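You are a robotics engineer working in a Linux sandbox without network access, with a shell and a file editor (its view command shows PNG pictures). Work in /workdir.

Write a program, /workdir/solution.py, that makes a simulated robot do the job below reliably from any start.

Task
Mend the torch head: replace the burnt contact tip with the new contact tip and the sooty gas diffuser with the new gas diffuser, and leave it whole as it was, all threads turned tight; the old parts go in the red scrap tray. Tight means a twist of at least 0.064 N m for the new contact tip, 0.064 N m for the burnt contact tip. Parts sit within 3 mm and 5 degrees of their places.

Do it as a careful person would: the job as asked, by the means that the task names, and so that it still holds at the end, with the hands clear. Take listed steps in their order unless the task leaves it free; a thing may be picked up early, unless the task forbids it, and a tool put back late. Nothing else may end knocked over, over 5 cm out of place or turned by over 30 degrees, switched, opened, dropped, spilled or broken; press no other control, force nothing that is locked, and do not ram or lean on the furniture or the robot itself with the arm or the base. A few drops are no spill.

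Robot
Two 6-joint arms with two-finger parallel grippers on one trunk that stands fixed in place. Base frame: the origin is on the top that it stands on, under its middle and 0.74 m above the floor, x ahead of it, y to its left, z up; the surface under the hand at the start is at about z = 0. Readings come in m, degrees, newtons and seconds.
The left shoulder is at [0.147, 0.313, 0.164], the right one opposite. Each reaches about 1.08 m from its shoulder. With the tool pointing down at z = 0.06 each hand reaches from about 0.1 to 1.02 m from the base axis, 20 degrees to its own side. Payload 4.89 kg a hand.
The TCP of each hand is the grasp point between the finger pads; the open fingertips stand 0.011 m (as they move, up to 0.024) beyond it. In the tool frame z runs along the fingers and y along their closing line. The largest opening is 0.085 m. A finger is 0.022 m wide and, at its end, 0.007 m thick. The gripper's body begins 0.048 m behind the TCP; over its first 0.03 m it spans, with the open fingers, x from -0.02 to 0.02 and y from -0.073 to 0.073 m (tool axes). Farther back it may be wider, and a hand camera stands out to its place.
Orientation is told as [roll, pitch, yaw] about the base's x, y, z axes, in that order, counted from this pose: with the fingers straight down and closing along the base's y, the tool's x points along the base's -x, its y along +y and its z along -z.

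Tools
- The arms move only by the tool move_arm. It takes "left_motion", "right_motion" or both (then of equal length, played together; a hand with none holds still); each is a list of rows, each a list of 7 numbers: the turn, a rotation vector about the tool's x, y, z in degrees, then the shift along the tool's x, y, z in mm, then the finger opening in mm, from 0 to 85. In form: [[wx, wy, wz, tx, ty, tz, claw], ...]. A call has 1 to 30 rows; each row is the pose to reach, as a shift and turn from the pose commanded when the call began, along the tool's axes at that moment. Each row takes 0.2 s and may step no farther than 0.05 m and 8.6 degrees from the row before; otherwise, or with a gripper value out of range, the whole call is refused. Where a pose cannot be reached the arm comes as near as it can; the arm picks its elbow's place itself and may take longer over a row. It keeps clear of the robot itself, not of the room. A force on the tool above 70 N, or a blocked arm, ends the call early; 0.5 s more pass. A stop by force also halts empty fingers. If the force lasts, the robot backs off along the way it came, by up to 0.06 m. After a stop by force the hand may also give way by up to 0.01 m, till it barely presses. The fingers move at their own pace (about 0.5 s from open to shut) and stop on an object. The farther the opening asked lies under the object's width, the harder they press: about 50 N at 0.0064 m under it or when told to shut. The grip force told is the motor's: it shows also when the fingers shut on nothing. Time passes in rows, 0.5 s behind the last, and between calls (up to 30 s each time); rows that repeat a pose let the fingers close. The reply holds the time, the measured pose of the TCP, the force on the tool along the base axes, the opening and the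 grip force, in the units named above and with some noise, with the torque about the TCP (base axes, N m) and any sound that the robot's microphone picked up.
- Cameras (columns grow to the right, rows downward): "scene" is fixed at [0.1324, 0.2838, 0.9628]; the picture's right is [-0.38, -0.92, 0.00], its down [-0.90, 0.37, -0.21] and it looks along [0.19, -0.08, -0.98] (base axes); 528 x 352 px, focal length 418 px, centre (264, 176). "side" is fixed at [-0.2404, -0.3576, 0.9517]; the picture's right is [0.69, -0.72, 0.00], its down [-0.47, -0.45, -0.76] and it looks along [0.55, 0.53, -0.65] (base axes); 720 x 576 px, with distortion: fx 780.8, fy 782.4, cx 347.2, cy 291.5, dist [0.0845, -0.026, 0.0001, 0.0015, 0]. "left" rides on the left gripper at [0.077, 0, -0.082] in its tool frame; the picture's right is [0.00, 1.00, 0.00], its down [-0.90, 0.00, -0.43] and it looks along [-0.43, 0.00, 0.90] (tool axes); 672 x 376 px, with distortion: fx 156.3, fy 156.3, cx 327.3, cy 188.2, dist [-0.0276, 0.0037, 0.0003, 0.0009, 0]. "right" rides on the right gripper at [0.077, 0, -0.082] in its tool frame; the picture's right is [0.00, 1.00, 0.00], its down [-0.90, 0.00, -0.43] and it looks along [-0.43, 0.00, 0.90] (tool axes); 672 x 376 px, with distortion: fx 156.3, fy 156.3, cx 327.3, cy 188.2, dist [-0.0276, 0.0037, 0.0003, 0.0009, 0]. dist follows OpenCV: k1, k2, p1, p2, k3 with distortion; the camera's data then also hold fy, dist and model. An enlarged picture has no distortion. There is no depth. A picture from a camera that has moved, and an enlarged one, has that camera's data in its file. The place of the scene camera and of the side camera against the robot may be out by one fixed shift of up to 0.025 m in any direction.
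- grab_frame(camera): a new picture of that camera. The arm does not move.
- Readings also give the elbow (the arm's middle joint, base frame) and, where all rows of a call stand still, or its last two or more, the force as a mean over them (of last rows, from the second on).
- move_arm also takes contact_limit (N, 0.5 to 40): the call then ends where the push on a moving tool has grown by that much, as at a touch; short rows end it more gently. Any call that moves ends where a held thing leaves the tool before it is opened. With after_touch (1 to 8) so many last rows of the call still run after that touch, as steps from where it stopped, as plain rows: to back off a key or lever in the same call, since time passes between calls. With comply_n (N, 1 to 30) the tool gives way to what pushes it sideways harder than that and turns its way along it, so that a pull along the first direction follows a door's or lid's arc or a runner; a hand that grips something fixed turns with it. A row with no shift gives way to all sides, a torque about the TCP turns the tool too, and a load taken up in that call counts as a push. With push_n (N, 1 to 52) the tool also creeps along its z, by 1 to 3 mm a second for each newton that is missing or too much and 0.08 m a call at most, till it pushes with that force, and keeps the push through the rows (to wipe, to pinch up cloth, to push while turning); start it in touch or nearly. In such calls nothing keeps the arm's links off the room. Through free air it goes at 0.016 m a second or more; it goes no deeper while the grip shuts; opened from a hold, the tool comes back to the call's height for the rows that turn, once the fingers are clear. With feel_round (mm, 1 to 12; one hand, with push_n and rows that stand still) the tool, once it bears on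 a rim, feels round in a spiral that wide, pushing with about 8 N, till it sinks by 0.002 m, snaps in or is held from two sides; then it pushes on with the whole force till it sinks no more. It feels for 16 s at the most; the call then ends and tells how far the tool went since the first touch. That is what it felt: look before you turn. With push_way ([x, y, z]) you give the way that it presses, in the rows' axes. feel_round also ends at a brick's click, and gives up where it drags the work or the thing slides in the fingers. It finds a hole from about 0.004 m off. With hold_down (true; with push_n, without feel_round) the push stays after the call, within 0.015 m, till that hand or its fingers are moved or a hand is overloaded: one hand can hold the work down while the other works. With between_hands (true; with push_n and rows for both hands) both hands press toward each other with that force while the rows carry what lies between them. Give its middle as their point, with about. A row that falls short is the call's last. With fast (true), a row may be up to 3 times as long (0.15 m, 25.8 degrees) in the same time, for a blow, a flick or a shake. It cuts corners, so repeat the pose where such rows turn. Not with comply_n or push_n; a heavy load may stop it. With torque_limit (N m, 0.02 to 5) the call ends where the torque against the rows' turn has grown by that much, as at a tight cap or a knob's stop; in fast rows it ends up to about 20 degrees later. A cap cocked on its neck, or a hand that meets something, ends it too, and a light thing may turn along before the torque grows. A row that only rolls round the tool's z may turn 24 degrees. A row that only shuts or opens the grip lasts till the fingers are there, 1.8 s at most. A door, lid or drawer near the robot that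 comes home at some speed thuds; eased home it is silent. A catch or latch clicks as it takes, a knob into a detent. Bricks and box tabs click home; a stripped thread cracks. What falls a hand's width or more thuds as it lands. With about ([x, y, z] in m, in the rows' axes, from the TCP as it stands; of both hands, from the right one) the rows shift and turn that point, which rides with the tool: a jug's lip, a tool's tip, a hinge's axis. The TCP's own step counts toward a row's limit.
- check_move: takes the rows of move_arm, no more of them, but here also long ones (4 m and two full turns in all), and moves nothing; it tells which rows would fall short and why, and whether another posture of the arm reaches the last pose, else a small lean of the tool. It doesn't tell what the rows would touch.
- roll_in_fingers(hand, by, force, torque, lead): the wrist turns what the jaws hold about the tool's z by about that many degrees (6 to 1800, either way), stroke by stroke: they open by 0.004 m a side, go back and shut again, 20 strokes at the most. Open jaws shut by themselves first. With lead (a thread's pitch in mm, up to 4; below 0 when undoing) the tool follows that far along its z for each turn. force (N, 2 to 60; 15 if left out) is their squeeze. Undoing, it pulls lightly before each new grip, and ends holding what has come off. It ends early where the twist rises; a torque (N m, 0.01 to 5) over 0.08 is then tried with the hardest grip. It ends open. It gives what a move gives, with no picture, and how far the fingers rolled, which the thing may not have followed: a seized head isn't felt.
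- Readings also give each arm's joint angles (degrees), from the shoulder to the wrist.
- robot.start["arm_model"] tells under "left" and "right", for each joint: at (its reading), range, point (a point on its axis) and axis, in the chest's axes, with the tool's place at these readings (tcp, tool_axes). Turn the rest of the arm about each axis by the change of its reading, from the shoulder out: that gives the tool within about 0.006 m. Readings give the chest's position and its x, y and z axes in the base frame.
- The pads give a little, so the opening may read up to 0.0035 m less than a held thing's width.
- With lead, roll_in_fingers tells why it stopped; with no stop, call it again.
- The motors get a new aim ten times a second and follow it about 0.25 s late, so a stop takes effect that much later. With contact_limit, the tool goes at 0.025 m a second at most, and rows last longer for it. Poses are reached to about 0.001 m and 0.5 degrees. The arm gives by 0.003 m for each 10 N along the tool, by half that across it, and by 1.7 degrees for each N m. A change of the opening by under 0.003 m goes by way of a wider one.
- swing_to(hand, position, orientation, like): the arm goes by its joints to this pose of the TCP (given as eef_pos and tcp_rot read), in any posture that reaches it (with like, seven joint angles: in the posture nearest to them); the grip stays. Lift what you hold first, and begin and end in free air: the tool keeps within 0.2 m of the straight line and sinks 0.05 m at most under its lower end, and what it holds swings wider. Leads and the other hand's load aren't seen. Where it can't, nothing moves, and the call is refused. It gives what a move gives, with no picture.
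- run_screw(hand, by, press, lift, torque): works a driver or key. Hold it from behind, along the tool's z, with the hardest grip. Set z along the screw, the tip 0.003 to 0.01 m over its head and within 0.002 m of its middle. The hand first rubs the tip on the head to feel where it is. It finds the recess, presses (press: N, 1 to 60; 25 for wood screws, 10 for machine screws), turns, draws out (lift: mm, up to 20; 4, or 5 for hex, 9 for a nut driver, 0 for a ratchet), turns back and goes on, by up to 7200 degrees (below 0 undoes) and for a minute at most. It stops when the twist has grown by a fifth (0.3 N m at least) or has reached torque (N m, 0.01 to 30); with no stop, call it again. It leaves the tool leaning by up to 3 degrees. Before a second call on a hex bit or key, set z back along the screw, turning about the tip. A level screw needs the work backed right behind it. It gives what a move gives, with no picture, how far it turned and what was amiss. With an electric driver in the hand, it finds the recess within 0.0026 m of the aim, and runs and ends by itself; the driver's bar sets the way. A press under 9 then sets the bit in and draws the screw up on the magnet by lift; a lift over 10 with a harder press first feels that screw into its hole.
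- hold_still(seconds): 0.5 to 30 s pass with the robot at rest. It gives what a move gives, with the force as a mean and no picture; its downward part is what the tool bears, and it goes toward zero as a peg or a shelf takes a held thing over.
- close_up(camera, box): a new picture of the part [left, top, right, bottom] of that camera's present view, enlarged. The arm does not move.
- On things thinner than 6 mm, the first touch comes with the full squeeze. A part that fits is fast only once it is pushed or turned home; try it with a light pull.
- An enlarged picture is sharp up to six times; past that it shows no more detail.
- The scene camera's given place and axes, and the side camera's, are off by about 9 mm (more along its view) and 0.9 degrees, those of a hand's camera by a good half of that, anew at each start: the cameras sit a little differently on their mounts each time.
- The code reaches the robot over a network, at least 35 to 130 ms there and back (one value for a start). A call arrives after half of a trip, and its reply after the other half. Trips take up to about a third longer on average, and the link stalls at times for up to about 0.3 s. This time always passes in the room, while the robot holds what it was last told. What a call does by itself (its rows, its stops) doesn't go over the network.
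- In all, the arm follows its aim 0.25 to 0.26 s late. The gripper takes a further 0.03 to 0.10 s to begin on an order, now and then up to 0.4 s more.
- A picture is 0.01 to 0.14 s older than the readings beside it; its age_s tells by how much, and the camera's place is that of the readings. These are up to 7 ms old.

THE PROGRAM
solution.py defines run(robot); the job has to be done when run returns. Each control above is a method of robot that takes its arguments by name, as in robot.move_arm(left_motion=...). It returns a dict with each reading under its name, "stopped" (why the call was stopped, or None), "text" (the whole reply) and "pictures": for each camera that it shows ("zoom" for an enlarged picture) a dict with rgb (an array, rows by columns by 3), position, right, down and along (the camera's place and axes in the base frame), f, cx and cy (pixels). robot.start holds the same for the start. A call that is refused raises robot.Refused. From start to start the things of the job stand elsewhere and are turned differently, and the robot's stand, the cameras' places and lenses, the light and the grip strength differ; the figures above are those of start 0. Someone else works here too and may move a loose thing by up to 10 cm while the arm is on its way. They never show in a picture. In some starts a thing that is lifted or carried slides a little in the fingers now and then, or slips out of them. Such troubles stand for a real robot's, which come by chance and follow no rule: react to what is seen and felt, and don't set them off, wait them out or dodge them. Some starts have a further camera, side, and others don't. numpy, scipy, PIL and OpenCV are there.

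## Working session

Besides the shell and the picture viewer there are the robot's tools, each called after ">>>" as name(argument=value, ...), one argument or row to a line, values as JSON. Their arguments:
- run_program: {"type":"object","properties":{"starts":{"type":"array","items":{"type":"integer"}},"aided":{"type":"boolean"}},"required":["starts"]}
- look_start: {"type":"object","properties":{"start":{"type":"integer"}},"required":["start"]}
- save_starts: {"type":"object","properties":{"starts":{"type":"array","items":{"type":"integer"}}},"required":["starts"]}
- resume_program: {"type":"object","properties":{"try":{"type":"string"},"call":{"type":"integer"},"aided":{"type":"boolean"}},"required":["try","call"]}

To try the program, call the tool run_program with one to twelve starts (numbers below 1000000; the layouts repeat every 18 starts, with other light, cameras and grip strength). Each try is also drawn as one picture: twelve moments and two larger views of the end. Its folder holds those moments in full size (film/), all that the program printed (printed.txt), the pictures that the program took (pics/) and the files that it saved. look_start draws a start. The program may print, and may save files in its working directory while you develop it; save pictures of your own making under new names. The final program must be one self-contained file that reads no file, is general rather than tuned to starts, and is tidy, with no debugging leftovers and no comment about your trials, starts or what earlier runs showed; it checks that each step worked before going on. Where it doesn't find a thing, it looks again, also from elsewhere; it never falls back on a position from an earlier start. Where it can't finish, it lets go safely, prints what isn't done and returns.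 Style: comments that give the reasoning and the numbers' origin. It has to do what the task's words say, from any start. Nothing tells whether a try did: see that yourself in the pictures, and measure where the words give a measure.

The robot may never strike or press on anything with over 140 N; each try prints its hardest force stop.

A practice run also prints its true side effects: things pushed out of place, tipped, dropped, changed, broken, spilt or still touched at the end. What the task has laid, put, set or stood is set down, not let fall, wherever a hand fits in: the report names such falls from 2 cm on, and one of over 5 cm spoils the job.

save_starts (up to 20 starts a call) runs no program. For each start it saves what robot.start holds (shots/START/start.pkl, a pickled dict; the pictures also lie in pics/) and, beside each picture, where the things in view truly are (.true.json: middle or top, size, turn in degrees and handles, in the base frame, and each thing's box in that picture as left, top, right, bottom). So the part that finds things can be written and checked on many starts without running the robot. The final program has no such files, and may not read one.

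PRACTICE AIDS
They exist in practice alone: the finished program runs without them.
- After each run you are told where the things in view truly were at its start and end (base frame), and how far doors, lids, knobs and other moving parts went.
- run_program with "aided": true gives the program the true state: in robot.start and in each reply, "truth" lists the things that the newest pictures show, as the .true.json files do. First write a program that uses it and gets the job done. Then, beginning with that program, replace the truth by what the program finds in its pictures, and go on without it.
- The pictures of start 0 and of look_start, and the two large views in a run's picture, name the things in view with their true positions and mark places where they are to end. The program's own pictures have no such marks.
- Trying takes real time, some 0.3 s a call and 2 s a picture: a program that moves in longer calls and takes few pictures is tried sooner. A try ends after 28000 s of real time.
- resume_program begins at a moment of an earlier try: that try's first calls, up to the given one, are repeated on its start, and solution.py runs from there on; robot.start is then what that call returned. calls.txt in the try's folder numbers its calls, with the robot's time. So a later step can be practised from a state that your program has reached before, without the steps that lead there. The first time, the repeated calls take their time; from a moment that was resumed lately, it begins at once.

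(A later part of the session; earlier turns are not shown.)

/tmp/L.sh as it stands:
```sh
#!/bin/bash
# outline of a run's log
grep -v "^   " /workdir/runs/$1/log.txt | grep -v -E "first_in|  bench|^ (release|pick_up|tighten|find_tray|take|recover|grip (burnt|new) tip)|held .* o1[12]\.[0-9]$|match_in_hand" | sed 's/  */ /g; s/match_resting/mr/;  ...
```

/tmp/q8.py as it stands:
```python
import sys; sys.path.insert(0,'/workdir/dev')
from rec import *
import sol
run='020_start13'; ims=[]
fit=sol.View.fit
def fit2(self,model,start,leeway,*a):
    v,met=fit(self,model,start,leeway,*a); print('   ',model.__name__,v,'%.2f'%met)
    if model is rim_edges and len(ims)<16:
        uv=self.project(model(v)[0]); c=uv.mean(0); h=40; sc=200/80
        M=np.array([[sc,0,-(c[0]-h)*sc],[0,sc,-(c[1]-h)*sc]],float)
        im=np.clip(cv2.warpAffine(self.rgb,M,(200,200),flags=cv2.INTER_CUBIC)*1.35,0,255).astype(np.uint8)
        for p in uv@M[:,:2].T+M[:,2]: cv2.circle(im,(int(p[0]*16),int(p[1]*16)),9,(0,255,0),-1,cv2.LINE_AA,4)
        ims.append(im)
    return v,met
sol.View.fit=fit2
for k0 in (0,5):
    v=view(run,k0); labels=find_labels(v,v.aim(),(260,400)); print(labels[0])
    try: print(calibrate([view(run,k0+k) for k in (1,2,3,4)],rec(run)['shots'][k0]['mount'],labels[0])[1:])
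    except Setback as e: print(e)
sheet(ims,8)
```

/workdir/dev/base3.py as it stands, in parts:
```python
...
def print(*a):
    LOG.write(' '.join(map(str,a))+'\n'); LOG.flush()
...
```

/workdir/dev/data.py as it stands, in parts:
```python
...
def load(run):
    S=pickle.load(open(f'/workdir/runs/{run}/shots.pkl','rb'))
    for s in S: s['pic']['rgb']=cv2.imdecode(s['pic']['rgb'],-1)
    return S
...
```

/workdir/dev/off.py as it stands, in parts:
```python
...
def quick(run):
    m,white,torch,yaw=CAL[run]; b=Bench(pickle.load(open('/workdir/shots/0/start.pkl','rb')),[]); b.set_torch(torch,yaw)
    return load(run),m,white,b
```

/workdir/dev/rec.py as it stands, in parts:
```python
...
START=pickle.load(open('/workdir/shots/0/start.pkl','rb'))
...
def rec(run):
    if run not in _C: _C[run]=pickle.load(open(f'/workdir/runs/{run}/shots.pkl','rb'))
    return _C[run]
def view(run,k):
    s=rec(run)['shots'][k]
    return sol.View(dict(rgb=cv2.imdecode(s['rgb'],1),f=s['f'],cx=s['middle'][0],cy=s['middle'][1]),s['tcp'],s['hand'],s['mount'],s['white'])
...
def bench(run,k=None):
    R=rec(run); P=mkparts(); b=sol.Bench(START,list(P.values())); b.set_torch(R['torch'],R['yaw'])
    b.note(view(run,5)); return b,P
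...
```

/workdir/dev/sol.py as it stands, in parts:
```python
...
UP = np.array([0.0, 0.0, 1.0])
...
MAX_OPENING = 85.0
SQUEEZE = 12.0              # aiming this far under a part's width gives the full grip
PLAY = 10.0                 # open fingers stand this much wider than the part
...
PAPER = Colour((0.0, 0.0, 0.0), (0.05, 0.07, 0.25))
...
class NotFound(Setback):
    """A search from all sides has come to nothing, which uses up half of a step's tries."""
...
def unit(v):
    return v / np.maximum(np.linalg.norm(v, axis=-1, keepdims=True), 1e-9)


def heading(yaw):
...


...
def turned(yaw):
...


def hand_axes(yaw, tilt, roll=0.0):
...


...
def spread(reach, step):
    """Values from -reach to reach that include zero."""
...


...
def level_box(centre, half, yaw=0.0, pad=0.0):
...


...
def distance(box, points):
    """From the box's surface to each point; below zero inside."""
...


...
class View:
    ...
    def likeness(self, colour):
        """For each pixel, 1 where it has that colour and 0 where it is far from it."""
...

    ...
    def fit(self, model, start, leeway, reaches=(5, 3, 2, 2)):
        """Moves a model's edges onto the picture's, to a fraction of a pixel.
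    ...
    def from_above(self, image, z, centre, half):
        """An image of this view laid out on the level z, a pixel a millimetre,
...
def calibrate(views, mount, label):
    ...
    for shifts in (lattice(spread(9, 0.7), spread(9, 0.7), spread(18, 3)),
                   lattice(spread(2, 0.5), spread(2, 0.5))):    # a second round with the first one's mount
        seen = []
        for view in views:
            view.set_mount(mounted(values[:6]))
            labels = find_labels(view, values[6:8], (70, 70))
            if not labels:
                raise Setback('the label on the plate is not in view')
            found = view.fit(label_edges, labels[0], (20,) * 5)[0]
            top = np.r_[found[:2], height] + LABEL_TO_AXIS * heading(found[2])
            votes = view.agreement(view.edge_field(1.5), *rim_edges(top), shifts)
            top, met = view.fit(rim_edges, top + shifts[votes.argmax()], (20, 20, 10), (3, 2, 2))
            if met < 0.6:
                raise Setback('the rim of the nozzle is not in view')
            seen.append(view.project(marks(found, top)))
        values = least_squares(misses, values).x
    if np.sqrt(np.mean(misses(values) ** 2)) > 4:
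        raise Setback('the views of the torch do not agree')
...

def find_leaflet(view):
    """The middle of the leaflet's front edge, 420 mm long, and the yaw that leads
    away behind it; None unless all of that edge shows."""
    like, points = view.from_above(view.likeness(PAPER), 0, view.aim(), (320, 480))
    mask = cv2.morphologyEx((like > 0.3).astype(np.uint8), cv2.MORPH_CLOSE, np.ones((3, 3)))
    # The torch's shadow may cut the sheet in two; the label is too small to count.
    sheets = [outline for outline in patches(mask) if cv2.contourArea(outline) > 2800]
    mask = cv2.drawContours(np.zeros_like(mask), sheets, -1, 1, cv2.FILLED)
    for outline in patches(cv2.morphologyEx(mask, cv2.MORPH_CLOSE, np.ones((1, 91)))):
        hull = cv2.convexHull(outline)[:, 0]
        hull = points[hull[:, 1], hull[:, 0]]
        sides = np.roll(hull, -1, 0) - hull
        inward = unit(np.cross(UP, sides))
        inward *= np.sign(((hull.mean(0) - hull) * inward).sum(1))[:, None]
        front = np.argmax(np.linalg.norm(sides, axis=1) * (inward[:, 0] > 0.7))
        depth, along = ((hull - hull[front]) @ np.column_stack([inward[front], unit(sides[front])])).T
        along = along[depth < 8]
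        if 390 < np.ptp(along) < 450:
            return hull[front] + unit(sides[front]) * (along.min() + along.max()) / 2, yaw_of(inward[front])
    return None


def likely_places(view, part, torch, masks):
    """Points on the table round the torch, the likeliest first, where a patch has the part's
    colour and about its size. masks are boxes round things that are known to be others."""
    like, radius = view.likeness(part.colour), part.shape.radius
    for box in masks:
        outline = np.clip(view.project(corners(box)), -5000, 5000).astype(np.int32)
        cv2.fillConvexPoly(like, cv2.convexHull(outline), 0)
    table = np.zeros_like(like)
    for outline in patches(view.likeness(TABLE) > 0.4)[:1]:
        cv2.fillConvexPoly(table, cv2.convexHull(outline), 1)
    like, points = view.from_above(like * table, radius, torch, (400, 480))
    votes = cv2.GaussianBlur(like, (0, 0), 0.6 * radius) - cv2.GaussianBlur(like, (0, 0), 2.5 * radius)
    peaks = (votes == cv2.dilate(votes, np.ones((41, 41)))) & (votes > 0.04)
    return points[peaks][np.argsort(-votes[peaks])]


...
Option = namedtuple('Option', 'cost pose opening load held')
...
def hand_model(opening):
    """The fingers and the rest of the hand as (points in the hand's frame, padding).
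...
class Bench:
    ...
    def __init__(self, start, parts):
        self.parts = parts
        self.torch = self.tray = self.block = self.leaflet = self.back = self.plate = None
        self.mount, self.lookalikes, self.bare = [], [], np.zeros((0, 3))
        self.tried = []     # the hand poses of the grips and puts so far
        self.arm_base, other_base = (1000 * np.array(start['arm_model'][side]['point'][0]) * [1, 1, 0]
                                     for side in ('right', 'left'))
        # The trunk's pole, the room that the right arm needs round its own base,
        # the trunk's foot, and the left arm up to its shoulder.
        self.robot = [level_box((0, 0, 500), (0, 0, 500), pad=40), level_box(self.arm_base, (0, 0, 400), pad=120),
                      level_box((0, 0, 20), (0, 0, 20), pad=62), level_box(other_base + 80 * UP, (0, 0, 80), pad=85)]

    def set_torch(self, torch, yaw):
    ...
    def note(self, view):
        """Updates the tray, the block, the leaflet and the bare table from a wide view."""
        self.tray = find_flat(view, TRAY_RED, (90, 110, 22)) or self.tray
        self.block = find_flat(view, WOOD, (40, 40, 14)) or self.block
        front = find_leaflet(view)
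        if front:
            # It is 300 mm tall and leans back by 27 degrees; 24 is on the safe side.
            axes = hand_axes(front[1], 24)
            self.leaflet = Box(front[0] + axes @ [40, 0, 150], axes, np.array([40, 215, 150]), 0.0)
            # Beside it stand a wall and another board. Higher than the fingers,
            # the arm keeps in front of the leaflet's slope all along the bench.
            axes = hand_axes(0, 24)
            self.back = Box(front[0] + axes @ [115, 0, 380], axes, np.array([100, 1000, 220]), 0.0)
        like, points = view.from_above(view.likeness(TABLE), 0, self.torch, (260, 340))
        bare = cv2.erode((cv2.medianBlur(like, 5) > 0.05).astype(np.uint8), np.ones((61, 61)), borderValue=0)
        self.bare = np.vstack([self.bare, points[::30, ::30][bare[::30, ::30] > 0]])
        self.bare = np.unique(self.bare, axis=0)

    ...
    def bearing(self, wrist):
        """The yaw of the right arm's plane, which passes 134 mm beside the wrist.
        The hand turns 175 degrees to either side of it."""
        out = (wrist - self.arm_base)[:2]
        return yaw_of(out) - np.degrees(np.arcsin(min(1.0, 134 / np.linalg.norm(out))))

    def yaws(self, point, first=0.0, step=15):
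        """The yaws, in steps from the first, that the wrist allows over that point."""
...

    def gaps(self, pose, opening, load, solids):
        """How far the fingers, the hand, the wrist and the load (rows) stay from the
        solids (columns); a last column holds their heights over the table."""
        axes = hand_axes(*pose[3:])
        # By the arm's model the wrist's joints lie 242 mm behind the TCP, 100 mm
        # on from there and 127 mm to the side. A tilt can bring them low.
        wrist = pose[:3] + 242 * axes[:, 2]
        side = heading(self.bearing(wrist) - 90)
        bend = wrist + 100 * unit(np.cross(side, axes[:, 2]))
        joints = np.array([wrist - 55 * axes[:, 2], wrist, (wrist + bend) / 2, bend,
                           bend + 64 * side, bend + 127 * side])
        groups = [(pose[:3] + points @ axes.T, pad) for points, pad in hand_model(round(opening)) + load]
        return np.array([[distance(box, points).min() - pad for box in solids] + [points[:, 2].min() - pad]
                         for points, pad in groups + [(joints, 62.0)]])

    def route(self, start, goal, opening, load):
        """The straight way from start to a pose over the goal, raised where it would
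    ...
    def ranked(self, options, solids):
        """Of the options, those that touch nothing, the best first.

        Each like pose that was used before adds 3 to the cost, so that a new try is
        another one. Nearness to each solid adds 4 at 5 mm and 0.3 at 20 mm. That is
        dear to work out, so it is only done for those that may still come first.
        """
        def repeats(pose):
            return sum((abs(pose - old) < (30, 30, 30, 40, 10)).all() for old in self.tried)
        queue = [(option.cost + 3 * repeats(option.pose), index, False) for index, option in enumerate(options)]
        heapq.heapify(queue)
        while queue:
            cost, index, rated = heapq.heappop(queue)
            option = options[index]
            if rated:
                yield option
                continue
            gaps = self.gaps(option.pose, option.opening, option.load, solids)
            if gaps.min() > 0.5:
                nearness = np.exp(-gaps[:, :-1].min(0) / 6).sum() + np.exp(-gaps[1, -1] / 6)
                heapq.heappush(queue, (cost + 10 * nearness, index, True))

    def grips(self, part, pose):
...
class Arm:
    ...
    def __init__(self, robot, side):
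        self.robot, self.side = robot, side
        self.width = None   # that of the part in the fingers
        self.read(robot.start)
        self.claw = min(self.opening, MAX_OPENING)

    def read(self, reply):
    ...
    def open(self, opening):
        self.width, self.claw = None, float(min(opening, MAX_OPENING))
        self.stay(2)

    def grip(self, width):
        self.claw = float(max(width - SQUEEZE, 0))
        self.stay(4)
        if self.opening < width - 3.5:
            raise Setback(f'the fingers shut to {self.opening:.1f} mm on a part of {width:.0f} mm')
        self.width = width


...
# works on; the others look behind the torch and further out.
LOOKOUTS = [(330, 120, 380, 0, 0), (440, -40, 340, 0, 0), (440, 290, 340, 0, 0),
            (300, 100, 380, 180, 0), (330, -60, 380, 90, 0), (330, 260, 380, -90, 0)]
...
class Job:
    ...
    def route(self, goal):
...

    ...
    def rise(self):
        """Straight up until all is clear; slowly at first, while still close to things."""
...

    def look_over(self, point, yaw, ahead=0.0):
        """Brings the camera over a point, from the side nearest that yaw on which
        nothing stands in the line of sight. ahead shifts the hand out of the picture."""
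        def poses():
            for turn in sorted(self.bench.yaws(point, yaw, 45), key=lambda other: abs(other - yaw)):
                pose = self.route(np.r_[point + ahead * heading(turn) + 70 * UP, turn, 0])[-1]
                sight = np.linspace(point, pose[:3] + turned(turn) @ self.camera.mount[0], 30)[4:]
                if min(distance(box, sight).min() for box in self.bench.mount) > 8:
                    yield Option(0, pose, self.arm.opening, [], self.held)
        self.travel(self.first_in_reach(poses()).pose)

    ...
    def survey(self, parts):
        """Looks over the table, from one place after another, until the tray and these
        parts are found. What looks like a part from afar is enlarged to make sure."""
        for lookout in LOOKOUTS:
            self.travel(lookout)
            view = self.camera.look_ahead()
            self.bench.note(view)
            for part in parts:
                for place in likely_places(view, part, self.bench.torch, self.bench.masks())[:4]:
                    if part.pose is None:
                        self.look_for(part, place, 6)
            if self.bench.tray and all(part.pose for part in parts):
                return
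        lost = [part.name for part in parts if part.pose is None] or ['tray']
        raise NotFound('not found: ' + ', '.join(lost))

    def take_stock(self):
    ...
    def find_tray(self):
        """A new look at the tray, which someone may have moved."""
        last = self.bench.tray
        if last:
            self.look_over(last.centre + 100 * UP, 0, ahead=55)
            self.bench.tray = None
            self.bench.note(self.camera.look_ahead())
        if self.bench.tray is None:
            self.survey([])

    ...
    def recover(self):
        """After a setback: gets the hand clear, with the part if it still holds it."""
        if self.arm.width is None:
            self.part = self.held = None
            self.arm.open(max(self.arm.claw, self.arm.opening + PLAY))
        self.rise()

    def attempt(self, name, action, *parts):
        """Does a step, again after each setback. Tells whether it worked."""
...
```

```bash
cd /workdir; sed -n 795,850p runs/020_start9/log.txt | sed 's/  */ /g' | cut -c1-170
```

```text
 check: right hand would fall short: row 6, 7, 8, 9, 10, 11, 12 (row 6: joint 3 at its end (1 is at the shoulder); short by 0.009 m and 15.0 degrees; no clear posture rea
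 check: right hand would fall short: row 6, 7, 8, 9, 10, 11, 12 (row 6: joint 3 at its end (1 is at the shoulder); short by 0.003 m and 13.0 degrees; no clear posture rea
 check: right hand would fall short: row 6, 7, 8, 9, 10, 11, 12 (row 6: joint 3 at its end (1 is at the shoulder); short by 0.007 m and 20.0 degrees; no clear posture rea
 check: right hand would fall short: row 6, 7, 8, 9, 10, 11, 12 (row 6: joint 3 at its end (1 is at the shoulder); short by 0.008 m and 14.0 degrees; no clear posture rea
 check: right hand would fall short: row 6, 7, 8, 9, 10, 11, 12 (row 6: joint 3 at its end (1 is at the shoulder); short by 0.004 m and 12.0 degrees; no clear posture rea
 check: right hand would fall short: row 6, 7, 8, 9, 10, 11, 12 (row 6: joint 3 at its end (1 is at the shoulder); short by 0.008 m and 21.0 degrees; another posture of t
 check: right hand would fall short: row 6, 7, 8, 9, 10, 11, 12 (row 6: joint 3 at its end (1 is at the shoulder); short by 0.007 m and 21.0 degrees; no clear posture rea
 check: right hand would fall short: row 6, 7, 8, 9, 10, 11, 12 (row 6: joint 3 at its end (1 is at the shoulder); short by 0.005 m and 18.0 degrees; another posture of t
 check: right hand would fall short: row 6, 7, 8, 9, 10, 11, 12 (row 6: joint 3 at its end (1 is at the shoulder); short by 0.006 m and 5.0 degrees; no clear posture reac
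 check: right hand would fall short: row 6, 7, 8, 9, 10, 11, 12 (row 6: joint 3 at its end (1 is at the shoulder); short by 0.013 m and 12.0 degrees; no clear posture rea
 check: right hand would fall short: row 6, 7, 8, 9, 10, 11, 12 (row 6: joint 3 at its end (1 is at the shoulder); short by 0.01 m and 14.0 degrees; no clear posture reac
 check: right hand would fall short: row 6, 7, 8, 9, 10, 11, 12 (row 6: joint 3 at its end (1 is at the shoulder); short by 0.009 m and 13.0 degrees; no clear posture rea
 check: right hand would fall short: row 6, 7, 8, 9, 10, 11, 12 (row 6: joint 3 at its end (1 is at the shoulder); short by 0.006 m and 6.0 degrees; no clear posture reac
 check: right hand would fall short: row 6, 7, 8, 9, 10, 11, 12 (row 6: joint 3 at its end (1 is at the shoulder); short by 0.012 m and 13.0 degrees; no clear posture rea
 check: right hand would fall short: row 6, 7, 8, 9, 10, 11, 12 (row 6: joint 3 at its end (1 is at the shoulder); short by 0.007 m and 16.0 degrees; no clear posture rea
 check: right hand would fall short: row 6, 7, 8, 9, 10, 11, 12 (row 6: joint 3 at its end (1 is at the shoulder); short by 0.005 m and 11.0 degrees; no clear posture rea
 check: right hand would fall short: row 6, 7, 8, 9, 10, 11, 12 (row 6: joint 3 at its end (1 is at the shoulder); short by 0.001 m and 9.0 degrees; no clear posture reac
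 check: right hand would fall short: row 6, 7, 8, 9, 10, 11, 12 (row 6: joint 3 at its end (1 is at the shoulder); short by 0.01 m and 12.0 degrees; no clear posture reac
 check: right hand would fall short: row 6, 7, 8, 9, 10, 11, 12 (row 6: joint 3 at its end (1 is at the shoulder); short by 0.011 m and 11.0 degrees; no clear posture rea
 check: right hand would fall short: row 6, 7, 8, 9, 10, 11, 12 (row 6: joint 3 at its end (1 is at the shoulder); short by 0.003 m and 7.0 degrees; no clear posture reac
 check: right hand would fall short: row 6, 7, 8, 9, 10, 11, 12 (row 6: joint 3 at its end (1 is at the shoulder); short by 0.006 m and 7.0 degrees; no clear posture reac
 check: right hand would fall short: row 6, 7, 8, 9, 10, 11, 12 (row 6: joint 3 at its end (1 is at the shoulder); short by 0.002 m and 7.0 degrees; no clear posture reac
 check: right hand would fall short: row 6, 7, 8, 9, 10, 11, 12 (row 6: joint 3 at its end (1 is at the shoulder); short by 0.002 m and 5.0 degrees; no clear posture reac
 check: right hand would fall short: row 5, 6, 7, 8, 9, 10, 11, 12 (row 5: joint 3 at its end (1 is at the shoulder); short by 0.005 m and 6.0 degrees; no clear posture r
 chose [150.2 126.4 27.7 -30. 57.7] open 30 cost 5.1 (272.8s)
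 980.7 mv18 [ -7.3 87.7 31.9 203.8 -287.4 -126.3 8. ] -> [150.3 124.9 114.6] [ -0.2 57.7 -30. ] F [ 0. -0.6 -0.5] T-0.01 o19.6 g46 
 981.5 mv1 [-0.2 0. -0. 0.4 1. 0.6 8. ] -> [150.4 126.1 114.8] [ -0.3 57.6 -30. ] F [-1.1 0.5 0.4] T0.03 o19.6 g46 
 984.3 mv11 [ -0.3 0. 0. -44. 0.1 27.9 8. ] {'contact_limit': 4.0} -> [151.5 127.7 63.1] [ 0.4 57.3 -30. ] F [ 0. 0.5 -0.3] T-0.04 o19.6 g46 
 985.1 mv1 [ 0.4 0.4 0. 0.2 -1.4 0.3 8. ] -> [149.6 127. 62.9] [ 0.2 58. -29.8] F [-0.4 -1.1 -1.2] T0.00 o19.6 g46 
 985.9 mv1 [ 0.1 -0.2 0.1 -0.2 -0.1 -0.6 8. ] -> [151.1 126.6 63.8] [ -0.4 57.6 -30.2] F [ 0.5 -0.4 -1. ] T-0.02 o19.6 g46 
 986.7 mv1 [-0.3 0.1 -0.1 -0.2 -0.5 0.8 8. ] -> [149.9 125.8 62.4] [ 0.2 57.9 -30.1] F [ 0. -0.6 -0.1] T-0.02 o19.6 g46 
 987.5 mv1 [ 0.3 -0.1 -0. 0.5 0.6 -0.3 8. ] -> [150.1 126. 62.5] [ 0.2 57.9 -29.6] F [-0.2 0.2 0.5] T0.01 o19.6 g46 
 990.1 mv10 [ 0.2 -0. 0. -21. -0. 13.2 8. ] {'contact_limit': 4.0} -> [150.4 127.6 39.2] [ -0.4 57.6 -30.2] F [ 0. -0.2 -0.3] T0.01 o19.6 g47 
 994.0 mv20 [ -0.4 0. 0. -16.5 0.1 10.4 8. ] {'contact_limit': 3} -> [149.7 127.1 25.7] [ -0.4 57.6 -30.2] F [-0.5 0.1 1.2] T-0.01 o19.6 g45 stopped in row 17 (right hand
 release t=994
 995.2 mv2 [ 0. 0. 0. 0. 0. 0. 29.6] -> [150.1 126.2 25.5] [ 0.2 58. -29.6] F [-0.3 -0.3 -0.3] T-0.01 o29.5 g0 
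 997.0 mv5 [ 0.2 -0. 0. 8.5 0. -5.3 29.6] -> [150.7 126.1 36.2] [ 0.2 57.9 -29.6] F [-0.4 -0.2 -0.1] T0.02 o29.5 g0 
 1000.2 mv13 [ 0.2 0.1 0. 65.8 -0.1 -40.6 29.6] -> [150.3 126.9 113. ] [ -0.4 57.5 -30.1] F [0.1 0.7 0.4] T-0.02 o29.5 g0 
 find new diffuser t=1000
 first_in_reach t=1000
 chose [134.5 135.8 116. 0. 0. ] open 30 cost 0.0 (1.2s)
 1003.6 mv11 [ 14.7 -56.2 -27.3 12.2 -0.1 13.7 29.6] -> [133.4 136.1 117.2] [0.4 0.3 0. ] F [-0.2 0. 1.2] T-0.02 o29.5 g0 
 1004.7 rest F [ 0.2 0.7 -0.3] T0.00
 match_resting #25 shot47 new diffuser met 0.98 like 0.76 c [134.3 136. 14.2] axis [-0. -0. -1.] err [ 0.3 -0. 0.2] tilt 180 (1.2s)
 take new diffuser t=1005
 first_in_reach t=1005
 chose [138.2 137. 30.2 15. 0. ] open 30 cost 0.6 (4.9s)
 1008.9 mv2 [ 0. 0. 0. 0. 0. 0. 30.] -> [133.4 135.9 117.1] [0.4 0.4 0. ] F [ 0.5 0.1 -0.4] T0.00 o29.5 g0 
 1010.8 mv5 [ 0.5 -0.3 -15. -4.8 1.1 6.9 30. ] -> [138.5 136.8 110.2] [-0.2 -0.2 14.9] F [ 0.3 0.2 -0.3] T-0.02 o29.5 g0 
 1013.8 mv12 [-0.2 -0. 0. 0.2 0.2 55. 30. ] {'contact_limit': 4.0} -> [138. 137.8 54.7] [-0.1 -0.3 14.8] F [-0.5 0.7 0.5] T0.04 o29.5 g0 
 1014.6 mv1 [-0.1 0.2 -0.2 0. -0.7 0. 30. ] -> [138.3 137.3 54.7] [-0.1 0.3 15.3] F [ 0.1 0.5 -0.7] T0.01 o29.5 g0 
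 1017.2 mv10 [-0.1 0. -0. -0.1 0. 24.5 30. ] {'contact_limit': 4.0} -> [138.5 136.2 29.6] [-0.1 0.2 15.3] F [ 0. 0.3 -0.4] T-0.01 o29.5 g0 
 1018.0 mv1 [-0.1 -0.2 0.2 0.1 0.7 -0.5 30. ] -> [137.5 137. 30.3] [ 0.2 -0.1 15. ] F [0.1 0.1 0.5] T0.01 o29.5 g0 
 1018.8 mv1 [ 0.2 0.1 0. -0.5 -0.1 0.1 30. ] -> [138.8 137.5 30.3] [ 0.2 -0.1 15. ] F [-0.3 -0.1 0.8] T-0.03 o29.5 g0 
 1019.6 mv1 [ 0.2 0.1 0. 0.6 -0.3 0.1 30. ] -> [138.6 137.4 30.2] [-0.3 -0.1 15. ] F [ 0.7 0.2 -0.2] T0.00 o29.5 g0 
 1020.4 mv1 [-0.3 0.1 -0. 0.4 -0.2 0. 30. ] -> [137.6 137.2 30.2] [ 0.2 -0.1 15. ] F [-0.1 -0.3 0.3] T-0.02 o29.5 g0 
```

```bash
cd /workdir; cat > /tmp/r3.py <<'E'
import sys; sys.path.insert(0,'/workdir/dev')
from rec import *
m=START['arm_model']['right']
for k in m: print(k, np.array(m[k])*(1000 if k in('point','tcp') else 1))
E
python3 /tmp/r3.py; grep -h "check:" runs/020_start13/log.txt | sed 's/  */ /g' | cut -c30-200 | sed 's/row [0-9, ]*(row [0-9]*://' | sort | uniq -c | sort -rn | head -20
```

```text
at [41.67  9.04  0.   72.74 81.79 89.97 41.68]
range [[-170.  170.]
 [ -95.  112.]
 [   0.    0.]
 [   2.  164.]
 [ -66.  273.]
 [-170.  170.]
 [-175.  175.]]
point [[  60.  -420.     0. ]
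 [ -31.8 -316.9    0. ]
 [ -31.8 -316.9    0. ]
 [ 105.2 -370.4  419.8]
 [ 395.  -112.4  475.9]
 [ 310.6  -17.6  475.9]
 [ 385.3   49.   375.9]]
axis [[ 0.    0.    1.  ]
 [-0.66  0.75  0.  ]
 [ 0.    0.    0.  ]
 [-0.66  0.75  0.  ]
 [ 0.66 -0.75  0.  ]
 [-0.75 -0.66 -0.  ]
 [-0.    0.   -1.  ]]
slides [0 0 0 0 0 0 0]
tcp [385.3  49.  233.8]
tool_axes [[-1.  0.  0.]
 [ 0.  1.  0.]
 [-0.  0. -1.]]
```

```bash
cd /workdir; grep -h "check:" runs/020_start9/log.txt | sed 's/  */ /g' | sed 's/.*(row [0-9]*://' | sed 's/short by.*//' | sort | uniq -c | sort -rn | head; /tmp/L.sh 020_start9 | sed -n 1,60p
```

```text
    133  the arm would meet the robot's body; 
     37  joint 3 at its end (1 is at the shoulder); 
== attempt move the left arm aside t=0
== attempt find the torch t=9
 measure_torch t=9
== attempt find the new parts and the tray t=32
 survey t=32
 mr #0 shot6 new tip met 0.91 like 0.87 c [228.9 122.4 20. ] [ 0.01 -0. 1. ] err [-0.1 1.4 -0. ] tilt 0 (3.0s)
 mr #1 shot7 new diffuser met 0.98 like 0.81 c [189.5 115.8 14. ] [ 0. -0. 1.] err [0.5 0.8 0. ] tilt 0 (1.2s)
== attempt pull the nozzle off nozzle t=44
 find nozzle t=44
 mt #2 shot8 nozzle met 0.95 like 0.67 c [334.4 145.2 144.3] [-0. 0. 1.] err [-0.6 0.2 1.3] tilt 0 (0.4s)
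 grip nozzle t=62
 held [ 0.1 -0. -44.8] [0. 0. 1.] o27.2
== attempt set the nozzle aside nozzle t=70
 put_down t=70
 chose [194.9 -14.8 46.8 0. -0.1] open 37 cost 2.1 (2.8s)
== attempt take the sooty diffuser off sooty diffuser t=95
 find sooty diffuser t=95
 mt #4 shot10 sooty diffuser met 0.84 like 0.34 c [334.1 145.3 142.8] [-0. -0. 1.] err [-0.9 0.3 1.8] tilt 0 (0.3s)
 grip sooty diffuser t=110
 held [ -0.2 -0. -30.4] [-0. 0. 1.] o20.4
== attempt put the sooty diffuser in the tray sooty diffuser t=116
 chose [324.6 278.3 181. 0. 0. ] open 20 cost 0.0 (0.8s)
 INJECTED drop of the sooty diffuser in row 3 of 8
 SETBACK the part has slipped out of the fingers
 chose [324.6 278.3 181. 0. 0. ] open 18 cost 0.0 (0.3s)
 find sooty diffuser t=124
 mt #5 shot12 sooty diffuser met 0.42 like 0.01 c [334.1 146.3 144.1] [0. 0. 1.] (0.3s)
 survey t=128
 mr #6 shot14 sooty diffuser met 0.79 like 0.71 c [ 173. -297.2 10.1] [ 1. -0.03 0. ] err [-1. 0.8 0.1] tilt 90 (1.5s)
 SETBACK the hand finds no room there
 chose [324.3 277.6 181. 0. 0. ] open 29 cost 0.0 (0.7s)
 find sooty diffuser t=147
 SETBACK the hand finds no room there
 chose [326. 277.8 181. 0. 0. ] open 38 cost 0.0 (0.3s)
 find sooty diffuser t=158
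 SETBACK the hand finds no room there
 chose [324.2 277.9 181. 0. 0. ] open 48 cost 0.0 (0.3s)
 find sooty diffuser t=171
 SETBACK the hand finds no room there
 chose [324.2 277.4 181. 0. 0. ] open 58 cost 0.0 (0.3s)
 find sooty diffuser t=183
 SETBACK the hand finds no room there
 chose [324.3 277.4 181. 0. 0. ] open 68 cost 0.0 (0.3s)
 find sooty diffuser t=195
 SETBACK the hand finds no room there
 chose [325.8 278.2 181. 0. 0. ] open 78 cost 0.0 (0.4s)
 find sooty diffuser t=206
 SETBACK the hand finds no room there
 chose [328. 278.4 181. 0. 0. ] open 85 cost 0.0 (0.3s)
 find sooty diffuser t=218
 SETBACK the hand finds no room there
 chose [324.4 277.5 181. 0. 0. ] open 85 cost 0.0 (0.3s)
 find sooty diffuser t=230
 SETBACK the hand finds no room there
== attempt let go safely t=230
== attempt unscrew the burnt tip burnt tip t=243
 find burnt tip t=243
 mt #7 shot23 burnt tip met 0.85 like 0.73 c [334.1 145.1 158.4] [ 0.01 -0. 1. ] err [-0.9 0.1 1.4] tilt 0 (0.3s)
 unscrew burnt tip t=248
== attempt put the burnt tip in the tray burnt tip t=346
```

```bash
cd /workdir; cp -r dev/src dev/src_v2; python3 - <<'E'
import re
def sub(f,a,b):
    s=open(f).read(); assert s.count(a)==1,(f,a,s.count(a)); open(f,'w').write(s.replace(a,b))
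V='dev/src/b_vision.py'; B='dev/src/c_bench.py'; J='dev/src/e_job.py'; H='dev/src/a_head.py'
s=open(V).read()
i=s.index('def find_leaflet'); j=s.index('def likely_places')
s=s[:i]+'''def find_leaflet(view, torch):
    """The middle of the front edge of the leaflet behind the torch, and the yaw that
    leads away behind it; None unless that edge shows from end to end, 420 mm.
    The edge is the line on which the most paper pixels lie that have none in front."""
    like, points = view.from_above(view.likeness(PAPER), 0, torch + [200, 0, 0], (140, 400))
    paper = cv2.morphologyEx((like > 0.15).astype(np.uint8), cv2.MORPH_OPEN, np.ones((3, 3)))
    front = points[paper.argmax(0), np.arange(paper.shape[1])][paper.any(0)]
    if len(front) == 0:
        return None

    def in_line(yaw):
        depth = front @ heading(yaw)
        return max(abs(depth - depth[:, None]) < 3, key=np.count_nonzero)
    yaw = max(spread(30, 1), key=lambda yaw: in_line(yaw).sum())
    edge = front[in_line(yaw)]
    depth, along = (edge @ turned(yaw))[:, :2].T
    if len(edge) < 200 or not 390 < np.ptp(along) < 450:
        return None
    return turned(yaw) @ [depth.mean(), (along.min() + along.max()) / 2, 0], yaw


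'''+s[j:]
open(V,'w').write(s)
sub(V,'''    votes = cv2.GaussianBlur(like, (0, 0), 0.6 * radius) - cv2.GaussianBlur(like, (0, 0), 2.5 * radius)
    peaks = (votes == cv2.dilate(votes, np.ones((41, 41)))) & (votes > 0.04)
''','''    near, around = (cv2.GaussianBlur(like, (0, 0), blur * radius) for blur in (0.6, 2.5))
    votes = near - around
    # A part fills a quarter of the wider blur at the most; what fills more is a larger thing.
    peaks = (votes == cv2.dilate(votes, np.ones((41, 41)))) & (votes > 0.04) & (around < 0.33)
''')
sub(V,'''            found = view.fit(label_edges, labels[0], (20,) * 5)[0]
''','''            found = max((view.fit(label_edges, cut, (20,) * 5) for cut in labels), key=lambda fit: fit[1])[0]
''')
sub(B,'front = find_leaflet(view)','front = find_leaflet(view, self.torch)')
sub(B,'''        self.arm_base, other_base = (1000 * np.array(start['arm_model'][side]['point'][0]) * [1, 1, 0]
                                     for side in ('right', 'left'))
''','''        self.shoulder, other_shoulder = (1000 * np.add(start['arm_model'][side]['point'][0], start['chest position'])
                                         for side in ('right', 'left'))
''')
sub(B,'''        self.robot = [level_box((0, 0, 500), (0, 0, 500), pad=40), level_box(self.arm_base, (0, 0, 400), pad=120),
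                      level_box((0, 0, 20), (0, 0, 20), pad=62), level_box(other_base + 80 * UP, (0, 0, 80), pad=85)]
''','''        self.robot = [level_box((0, 0, 500), (0, 0, 500), pad=40), level_box(self.shoulder, (0, 0, 240), pad=120),
                      level_box((0, 0, 20), (0, 0, 20), pad=62), level_box(other_shoulder - 80 * UP, (0, 0, 80), pad=85)]
''')
sub(B,'out = (wrist - self.arm_base)[:2]','out = (wrist - self.shoulder)[:2]')
sub(B,'''    def gaps(self, pose, opening, load, solids):
        """How far the fingers, the hand, the wrist and the load (rows) stay from the
        solids (columns); a last column holds their heights over the table."""
        axes = hand_axes(*pose[3:])
        # By the arm's model the wrist's joints lie 242 mm behind the TCP, 100 mm
        # on from there and 127 mm to the side. A tilt can bring them low.
        wrist = pose[:3] + 242 * axes[:, 2]
        side = heading(self.bearing(wrist) - 90)
        bend = wrist + 100 * unit(np.cross(side, axes[:, 2]))
        joints = np.array([wrist - 55 * axes[:, 2], wrist, (wrist + bend) / 2, bend,
                           bend + 64 * side, bend + 127 * side])
        groups = [(pose[:3] + points @ axes.T, pad) for points, pad in hand_model(round(opening)) + load]
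        return np.array([[distance(box, points).min() - pad for box in solids] + [points[:, 2].min() - pad]
                         for points, pad in groups + [(joints, 62.0)]])
''','''    def wrist(self, pose):
        """Points along the wrist, up to the forearm's end. By the arm's model its joints
        lie 242 mm behind the TCP, 100 mm on from there and 127 mm to the side."""
        back = hand_axes(*pose[3:]) @ UP
        wrist = pose[:3] + 242 * back
        side = heading(self.bearing(wrist) - 90)
        bend = wrist + 100 * unit(np.cross(side, back))
        return np.array([wrist - 55 * back, wrist, (wrist + bend) / 2, bend, bend + 64 * side, bend + 127 * side])

    def reaches(self, pose):
        """Whether upper arm and forearm, 817 mm in all, reach there and can then lift by 100 mm."""
        return np.linalg.norm(self.wrist(pose)[-1] + 100 * UP - self.shoulder) < 812

    def gaps(self, pose, opening, load, solids):
        """How far the fingers, the hand, the load and the wrist (rows) stay from the
        solids (columns); a last column holds their heights over the table."""
        axes = hand_axes(*pose[3:])
        groups = [(pose[:3] + points @ axes.T, pad) for points, pad in hand_model(round(opening)) + load]
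        return np.array([[distance(box, points).min() - pad for box in solids] + [points[:, 2].min() - pad]
                         for points, pad in groups + [(self.wrist(pose), 62.0)]])
''')
sub(B,'''                yield option
                continue
            gaps = self.gaps(option.pose, option.opening, option.load, solids)
            if gaps.min() > 0.5:
                nearness = np.exp(-gaps[:, :-1].min(0) / 6).sum() + np.exp(-gaps[1, -1] / 6)
                heapq.heappush(queue, (cost + 10 * nearness, index, True))
''','''                yield option
            elif self.reaches(option.pose):
                gaps = self.gaps(option.pose, option.opening, option.load, solids)
                if gaps.min() > 0.5:
                    nearness = np.exp(-gaps[:, :-1].min(0) / 6).sum() + np.exp(-gaps[1, -1] / 6)
                    heapq.heappush(queue, (cost + 10 * nearness, index, True))
''')
sub(B,'Of the options, those that touch nothing, the best first.','Of the options, those in reach that touch nothing, the best first.')
sub(J,'''LOOKOUTS = [(330, 120, 380, 0, 0),''','''LOOKOUTS = [(340, 120, 400, 0, 0),''')
sub(J,'''    def look_over(self, point, yaw, ahead=0.0):
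        """Brings the camera over a point, from the side nearest that yaw on which
        nothing stands in the line of sight. ahead shifts the hand out of the picture."""
        def poses():
            for turn in sorted(self.bench.yaws(point, yaw, 45), key=lambda other: abs(other - yaw)):
                pose = self.route(np.r_[point + ahead * heading(turn) + 70 * UP, turn, 0])[-1]
                sight = np.linspace(point, pose[:3] + turned(turn) @ self.camera.mount[0], 30)[4:]
                if min(distance(box, sight).min() for box in self.bench.mount) > 8:
                    yield Option(0, pose, self.arm.opening, [], self.held)
''','''    def look_over(self, point, yaw, aheads=(0, 60, 120)):
        """Brings the camera over a point, from the side nearest that yaw on which nothing
        stands in the line of sight. The hand is one of aheads beyond the point: the
        camera sees 140 mm back, and so also where the hand has no room."""
        def poses():
            turns = sorted(self.bench.yaws(point, yaw, 45), key=lambda other: abs(other - yaw))
            for ahead, turn in product(aheads, turns):
                pose = self.route(np.r_[point + ahead * heading(turn) + 70 * UP, turn, 0])[-1]
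                sight = np.linspace(point, pose[:3] + turned(turn) @ self.camera.mount[0], 30)[4:]
                if min(distance(box, sight).min() for box in self.bench.mount) > 8:
                    yield Option(0, pose, self.arm.opening, [], self.held)
''')
sub(J,'self.look_over(last.centre + 100 * UP, 0, ahead=55)','self.look_over(last.centre + 100 * UP, 0, aheads=(55, 110))')
sub(J,'''        """Looks over the table, from one place after another, until the tray and these
        parts are found. What looks like a part from afar is enlarged to make sure."""''','''        """Looks over the table, from one place after another, until the tray, the leaflet and
        these parts are found. What looks like a part from afar is enlarged to make sure."""''')
sub(J,'''            if self.bench.tray and all(part.pose for part in parts):
                return
        lost = [part.name for part in parts if part.pose is None] or ['tray']
        raise NotFound('not found: ' + ', '.join(lost))
''','''            lost = [part.name for part in parts if part.pose is None] + ([] if self.bench.tray else ['tray'])
            if self.bench.leaflet and not lost:
                break
        if lost:
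            raise NotFound('not found: ' + ', '.join(lost))
''')
sub(J,'''        if self.arm.width is None:
            self.part = self.held = None
            self.arm.open(max(self.arm.claw, self.arm.opening + PLAY))
        self.rise()
''','''        if self.arm.width is None:
            self.part = self.held = None
            if self.arm.squeezing:
                self.arm.open(max(self.arm.opening, self.arm.claw + SQUEEZE) + PLAY)
        self.rise()
''')
A='dev/src/d_arm.py'
sub(A,'''        self.width = None   # that of the part in the fingers
''','''        self.width = None   # that of the part in the fingers
        self.squeezing = False
''')
sub(A,'''        self.width, self.claw = None, float(min(opening, MAX_OPENING))
''','''        self.width, self.squeezing, self.claw = None, False, float(min(opening, MAX_OPENING))
''')
sub(A,'''        self.claw = float(max(width - SQUEEZE, 0))
''','''        self.squeezing, self.claw = True, float(max(width - SQUEEZE, 0))
''')
E
python3 dev/build.py; python3 -c "
import pickle; s=pickle.load(open('/workdir/shots/0/start.pkl','rb')); print([k for k in s], s['chest position'], s['arm_model']['left']['point'][0])"; grep -n "arm_base" dev/src/*.py dev/*.py | grep -v "sol.py"
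```

```text
1547 lines
['stopped', 'text', 'time', 'left_eef_pos', 'left_tcp_rot', 'left_contact_force', 'left_torque', 'left_opening', 'left_grip_force', 'left_joint angles', 'left_elbow', 'right_eef_pos', 'right_tcp_rot', 'right_contact_force', 'right_torque', 'right_opening', 'right_grip_force', 'right_joint angles', 'right_elbow', 'chest position', 'chest axes', 'pictures', 'arm_model'] [-0.0001, 0.0001, 0.1638] [0.06, 0.42, 0.0]
```

```bash
cd /workdir; python3 - <<'E'
import pickle,glob,numpy as np
np.set_printoptions(precision=3,suppress=True)
for k in range(18):
    s=pickle.load(open(f'/workdir/shots/{k}/start.pkl','rb')); print(k,s['chest position'],np.array(s['chest axes']).ravel()[[1,2,5]],s['arm_model']['right']['point'][0],s['right_eef_pos'],s['left_eef_pos'])
E
cat > /tmp/r4.py <<'E'
import sys; sys.path.insert(0,'/workdir/dev')
import rec as R, off, sol, numpy as np, time
from sol import *
def tl(T):
    for t in T or []:
        if 'leaflet' in t['name']: return t
for run in ['015_start0','018_start10','018_start13','018_start16','018_start7','020_start13','020_start9']:
    S=R.rec(run); ks=[k for k,s in enumerate(S['shots']) if s['args'][1]==2 and s['white'] is not None][:22]
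    out=[]
    for k in ks:
        v=R.view(run,k); t=time.time(); f=find_leaflet(v,S['torch'])
        out.append('-' if f is None else '%d,%d,%d'%(f[0][0],f[0][1],f[1]))
    T=tl(S['shots'][5]['truth']); print(run,T and (T.get('centre'),T.get('turn')),' '.join(out),'%.2f'%(time.time()-t))
for run in off.RUNS:
    S,m,white,b=off.quick(run); s=[x for x in S if x['tag']=='survey2'][0]; T=tl(s['truth'])
    f=find_leaflet(off.mk(s,m,white),b.torch); print(run,T and (T.get('centre'),T.get('turn')),f)
E
OMP_NUM_THREADS=1 python3 /tmp/r4.py; OMP_NUM_THREADS=1 python3 /tmp/q8.py | tail -22
```

```text
0 [-0.0001, 0.0001, 0.1638] [0. 0. 0.] [0.06, -0.42, 0.0] [0.3851, 0.049, 0.3977] [0.3951, 0.5212, 0.3599]
1 [-0.0001, -0.0, 0.164] [0. 0. 0.] [0.06, -0.42, 0.0] [0.387, -0.032, 0.4584] [0.4092, 0.3838, 0.4412]
2 [-0.0001, 0.0001, 0.1642] [0. 0. 0.] [0.06, -0.42, 0.0] [0.4718, -0.0535, 0.422] [0.4446, 0.3423, 0.4381]
3 [0.0004, 0.0001, 0.1639] [0. 0. 0.] [0.06, -0.42, 0.0] [0.472, -0.052, 0.4271] [0.469, 0.3084, 0.4418]
4 [-0.0, 0.0001, 0.1642] [0. 0. 0.] [0.06, -0.42, 0.0] [0.3877, 0.0228, 0.4447] [0.478, 0.5552, 0.4568]
5 [-0.0001, 0.0001, 0.1641] [0. 0. 0.] [0.06, -0.42, 0.0] [0.3852, 0.0489, 0.3791] [0.4577, 0.658, 0.4328]
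6 [0.0002, -0.0001, 0.1641] [0. 0. 0.] [0.06, -0.42, 0.0] [0.4708, -0.0597, 0.4085] [0.4797, 0.4429, 0.3742]
7 [0.0, -0.0, 0.164] [0. 0. 0.] [0.06, -0.42, 0.0] [0.378, -0.0881, 0.459] [0.5368, 0.3693, 0.3793]
8 [-0.0, -0.0001, 0.1641] [0. 0. 0.] [0.06, -0.42, 0.0] [0.3884, 0.0061, 0.4356] [0.4108, 0.5575, 0.4324]
9 [0.0001, -0.0001, 0.1639] [0. 0. 0.] [0.06, -0.42, 0.0] [0.3839, 0.0588, 0.3766] [0.4649, 0.4958, 0.3843]
10 [0.0002, -0.0001, 0.164] [0. 0. 0.] [0.06, -0.42, 0.0] [0.3882, 0.0097, 0.4371] [0.4761, 0.5938, 0.3672]
11 [-0.0002, -0.0001, 0.1641] [0. 0. 0.] [0.06, -0.42, 0.0] [0.5444, -0.1357, 0.3659] [0.5069, 0.2407, 0.416]
12 [0.0001, -0.0, 0.1639] [0. 0. 0.] [0.06, -0.42, 0.0] [0.3851, 0.0505, 0.3323] [0.3877, 0.4833, 0.379]
13 [-0.0001, 0.0002, 0.164] [0. 0. 0.] [0.06, -0.42, 0.0] [0.4745, 0.0121, 0.3982] [0.4892, 0.5171, 0.3704]
14 [-0.0001, 0.0002, 0.164] [0. 0. 0.] [0.06, -0.42, 0.0] [0.3881, 0.0168, 0.376] [0.5087, 0.4693, 0.3763]
15 [0.0, -0.0001, 0.164] [0. 0. 0.] [0.06, -0.42, 0.0] [0.4677, -0.0804, 0.4178] [0.427, 0.3641, 0.431]
16 [0.0002, 0.0, 0.1641] [0. 0. 0.] [0.06, -0.42, 0.0] [0.4744, 0.0006, 0.4228] [0.4213, 0.3708, 0.4526]
17 [-0.0, 0.0, 0.1639] [0. 0. 0.] [0.06, -0.42, 0.0] [0.3883, -0.0119, 0.3764] [0.5108, 0.4006, 0.4225]
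015_start0 ([0.61, 0.214, 0.133], None) 517,216,0 - - - - - - 0.08
018_start10 ([0.549, 0.24, 0.133], None) 457,256,-8 - - - 456,256,-8 - - - 456,256,-8 453,245,-8 455,252,-8 455,257,-8 - 456,254,-8 - 456,255,-8 453,245,-8 455,253,-8 454,257,-8 - 455,253,-8 - 0.07
018_start13 ([0.552, 0.207, 0.133], None) 458,217,-5 - - - - 458,217,-5 459,217,-5 - - 459,217,-5 457,222,-5 458,213,-5 459,217,-5 457,221,-5 458,213,-5 - 459,217,-5 457,222,-5 459,217,-5 457,222,-5 458,212,-5 459,217,-5 0.17
018_start16 ([0.606, 0.089, 0.133], None) 514,79,5 - - - - 514,79,5 - - 0.12
018_start7 ([0.62, 0.139, 0.133], None) 528,136,1 - - - - - - 0.09
020_start13 ([0.552, 0.207, 0.133], None) 460,216,-5 - - - - - - 460,216,-5 - - 0.11
020_start9 ([0.57, 0.086, 0.133], None) 477,83,1 - 476,82,1 - - - - - - - - - 476,83,1 - - 477,84,1 477,83,1 476,83,1 - - - - 0.08
012_start0 ([0.61, 0.214, 0.133], None) (array([517.98, 214.07,   0.  ]), np.int64(0))
012_start1 ([0.608, 0.181, 0.133], None) (array([515.  , 174.11,   0.  ]), np.int64(4))
012_start2 ([0.599, 0.004, 0.133], None) (array([507.98,  -6.83,   0.  ]), np.int64(5))
012_start5 ([0.548, -0.011, 0.133], None) (array([456.59,   1.57,   0.  ]), np.int64(-9))
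012_start7 ([0.62, 0.139, 0.133], None) (array([527.53, 134.06,   0.  ]), np.int64(1))
012_start10 ([0.549, 0.24, 0.133], None) (array([455.59, 255.03,   0.  ]), np.int64(-7))
012_start13 ([0.552, 0.207, 0.133], None) (array([459.93, 215.76,   0.  ]), np.int64(-5))
012_start16 ([0.606, 0.089, 0.133], None) (array([513.99,  78.21,   0.  ]), np.int64(5))
014_start2 ([0.599, 0.004, 0.133], None) (array([506.64,  -5.23,   0.  ]), np.int64(4))
014_start3 ([0.596, 0.092, 0.133], None) (array([504.51,  87.97,   0.  ]), np.int64(2))
014_start5 ([0.548, -0.011, 0.133], None) (array([454.  ,  -1.35,   0.  ]), np.int64(-9))
    label_edges [304.55 141.44   0.01  29.99  75.63] 0.93
    label_edges [304.55 141.43  -0.    30.    75.62] 0.93
    rim_edges [331.64 141.59 177.96] 0.93
    label_edges [310.32 141.27   0.01  30.05  75.45] 1.00
    label_edges [310.32 141.27   0.01  30.05  75.45] 1.00
    label_edges [310.32 141.27   0.02  30.05  75.45] 1.00
    rim_edges [337.85 140.86 178.07] 0.99
    label_edges [307.01 145.2   -0.15  30.52  76.49] 0.99
    label_edges [307.01 145.2   -0.15  30.52  76.49] 0.99
    label_edges [307.01 145.21  -0.15  30.52  76.5 ] 0.99
    rim_edges [335.04 145.02 181.34] 0.99
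    label_edges [307.04 145.44  -0.06  30.37  76.54] 0.98
    label_edges [307.04 145.44  -0.06  30.37  76.54] 0.98
    rim_edges [335.03 144.85 181.82] 0.95
    label_edges [307.24 145.24  -0.1   30.38  76.49] 0.94
    label_edges [307.24 145.24  -0.1   30.38  76.49] 0.94
    rim_edges [335.15 145.32 181.58] 0.93
    label_edges [306.84 145.07  -0.09  30.41  76.42] 1.00
    label_edges [306.84 145.07  -0.09  30.41  76.42] 1.00
    label_edges [306.84 145.08  -0.09  30.41  76.42] 1.00
    rim_edges [334.81 145.   181.62] 0.99
(array([307.02, 145.24,  -0.12,  30.42,  76.47]), array([335.1 , 145.1 , 181.26]))
```

```bash
cd /workdir; OMP_NUM_THREADS=1 python3 /tmp/q8.py | head -32; (OMP_NUM_THREADS=1 python3 dev/reg.py cal > /tmp/reg.out 2>&1 &) ; cat /tmp/q3.py | head -50
```

```text
[311.24 141.41   0.    30.    77.  ]
    label_edges [310.88 141.06   0.02  30.13  75.71] 0.99
    label_edges [310.88 141.05   0.03  30.14  75.71] 0.99
    label_edges [310.82 141.06   0.13  30.06  75.72] 0.99
    rim_edges [338.22 141.07 178.13] 0.98
    label_edges [311.27 147.28   0.06  30.02  75.73] 0.99
    label_edges [311.27 147.28   0.07  30.02  75.73] 0.99
    rim_edges [339.35 146.84 178.13] 0.95
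    label_edges [307.15 141.23   0.01  35.49  75.64] 0.74
    label_edges [304.39 141.23   0.02  29.99  75.64] 0.93
    label_edges [304.39 141.22   0.03  29.99  75.64] 0.94
    rim_edges [331.47 141.39 177.91] 0.93
    label_edges [310.54 141.42   0.03  29.95  75.42] 1.00
    label_edges [310.54 141.43   0.03  29.95  75.43] 1.00
    label_edges [310.54 141.43   0.03  29.95  75.43] 1.00
    rim_edges [337.93 140.93 177.95] 0.99
    label_edges [307.   144.93   0.08  30.35  76.29] 0.99
    label_edges [307.   144.93   0.08  30.35  76.29] 0.99
    label_edges [307.   144.93   0.08  30.35  76.29] 0.99
    rim_edges [335.07 145.02 180.62] 0.98
    label_edges [307.   144.83   0.08  30.3   76.33] 0.99
    label_edges [307.   144.83   0.08  30.3   76.33] 0.99
    rim_edges [334.91 144.8  180.91] 0.94
    label_edges [306.94 144.92   0.1   30.31  76.32] 0.93
    label_edges [306.94 144.92   0.1   30.31  76.32] 0.93
    label_edges [309.73 144.92   0.07  35.9   76.33] 0.74
    rim_edges [334.9  144.85 180.73] 0.93
    label_edges [307.15 144.91   0.07  30.23  76.2 ] 1.00
    label_edges [307.15 144.91   0.07  30.23  76.2 ] 1.00
    label_edges [307.15 144.91   0.07  30.24  76.21] 1.00
    rim_edges [335.13 144.94 180.77] 0.99
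(array([307.03, 144.89,   0.09,  30.3 ,  76.3 ]), array([334.96, 144.91, 180.87]))
import sys; sys.path.insert(0,'/workdir/dev')
from rec import *
import sol,time
cv2.setNumThreads(1)
K,C,LUM=map(float,sys.argv[1:4])
class V(sol.View):
    def __init__(s,*a):
        super().__init__(*a)
        if K:
            g=s.rgb.mean(2); r,gr,b=s.rgb.transpose(2,0,1); gs=cv2.GaussianBlur(g,(0,0),1.0)
            lum=1.7*g if not LUM else LUM*np.log(g+C)
            s.e=np.dstack([lum,K*(r-gr)/(gs+C),K*(gr-b)/(gs+C)]).astype(np.float32)
        else: s.e=s.rgb
        s.es=cv2.GaussianBlur(s.e,(0,0),0.8)
    def edge_field(s,blur):
        r=s.rgb; s.rgb=s.e; f=super().edge_field(blur); s.rgb=r; return f
    def nearest_edges(s,*a):
        r=s.smooth; s.smooth=s.es; f=super().nearest_edges(*a); s.smooth=r; return f
sol.View=V
out=[]
for run in ('018_start10','018_start13','018_start7','018_start16'):
    S=pickle.load(open(f'/tmp/set_{run}.pkl','rb')); b,P=bench(run)
    neg=sorted([m for m in S if not m['ok']],key=lambda m:-(m['met']+0.5*m['like']))[:14]
    for m in [m for m in S if m['ok']]+neg:
        v=view(run,m['k']); t=truth(run,m['k'],m['name']); part=P[m['name']]
        near=rec(run)['shots'][m['k']]['args'][0]
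        r=match_resting(v,part,near,b.floor_under)
        pts,tan=(x@frame_along(r.pose.axis).T for x in part.shape.outline(r.pose,v.eye))
        ag=v.agreement(v.edge_field(1.0),r.pose.foot+pts,tan,np.zeros((1,3)))[0]
        err=np.linalg.norm(part.shape.centre(r.pose)-1000*np.array(t['centre'])) if t else 999
        out.append(dict(m,r=r,ag=ag,err=err))
pickle.dump(out,open('/tmp/res_%s_%s_%s.pkl'%tuple(sys.argv[1:4]),'wb'))
```

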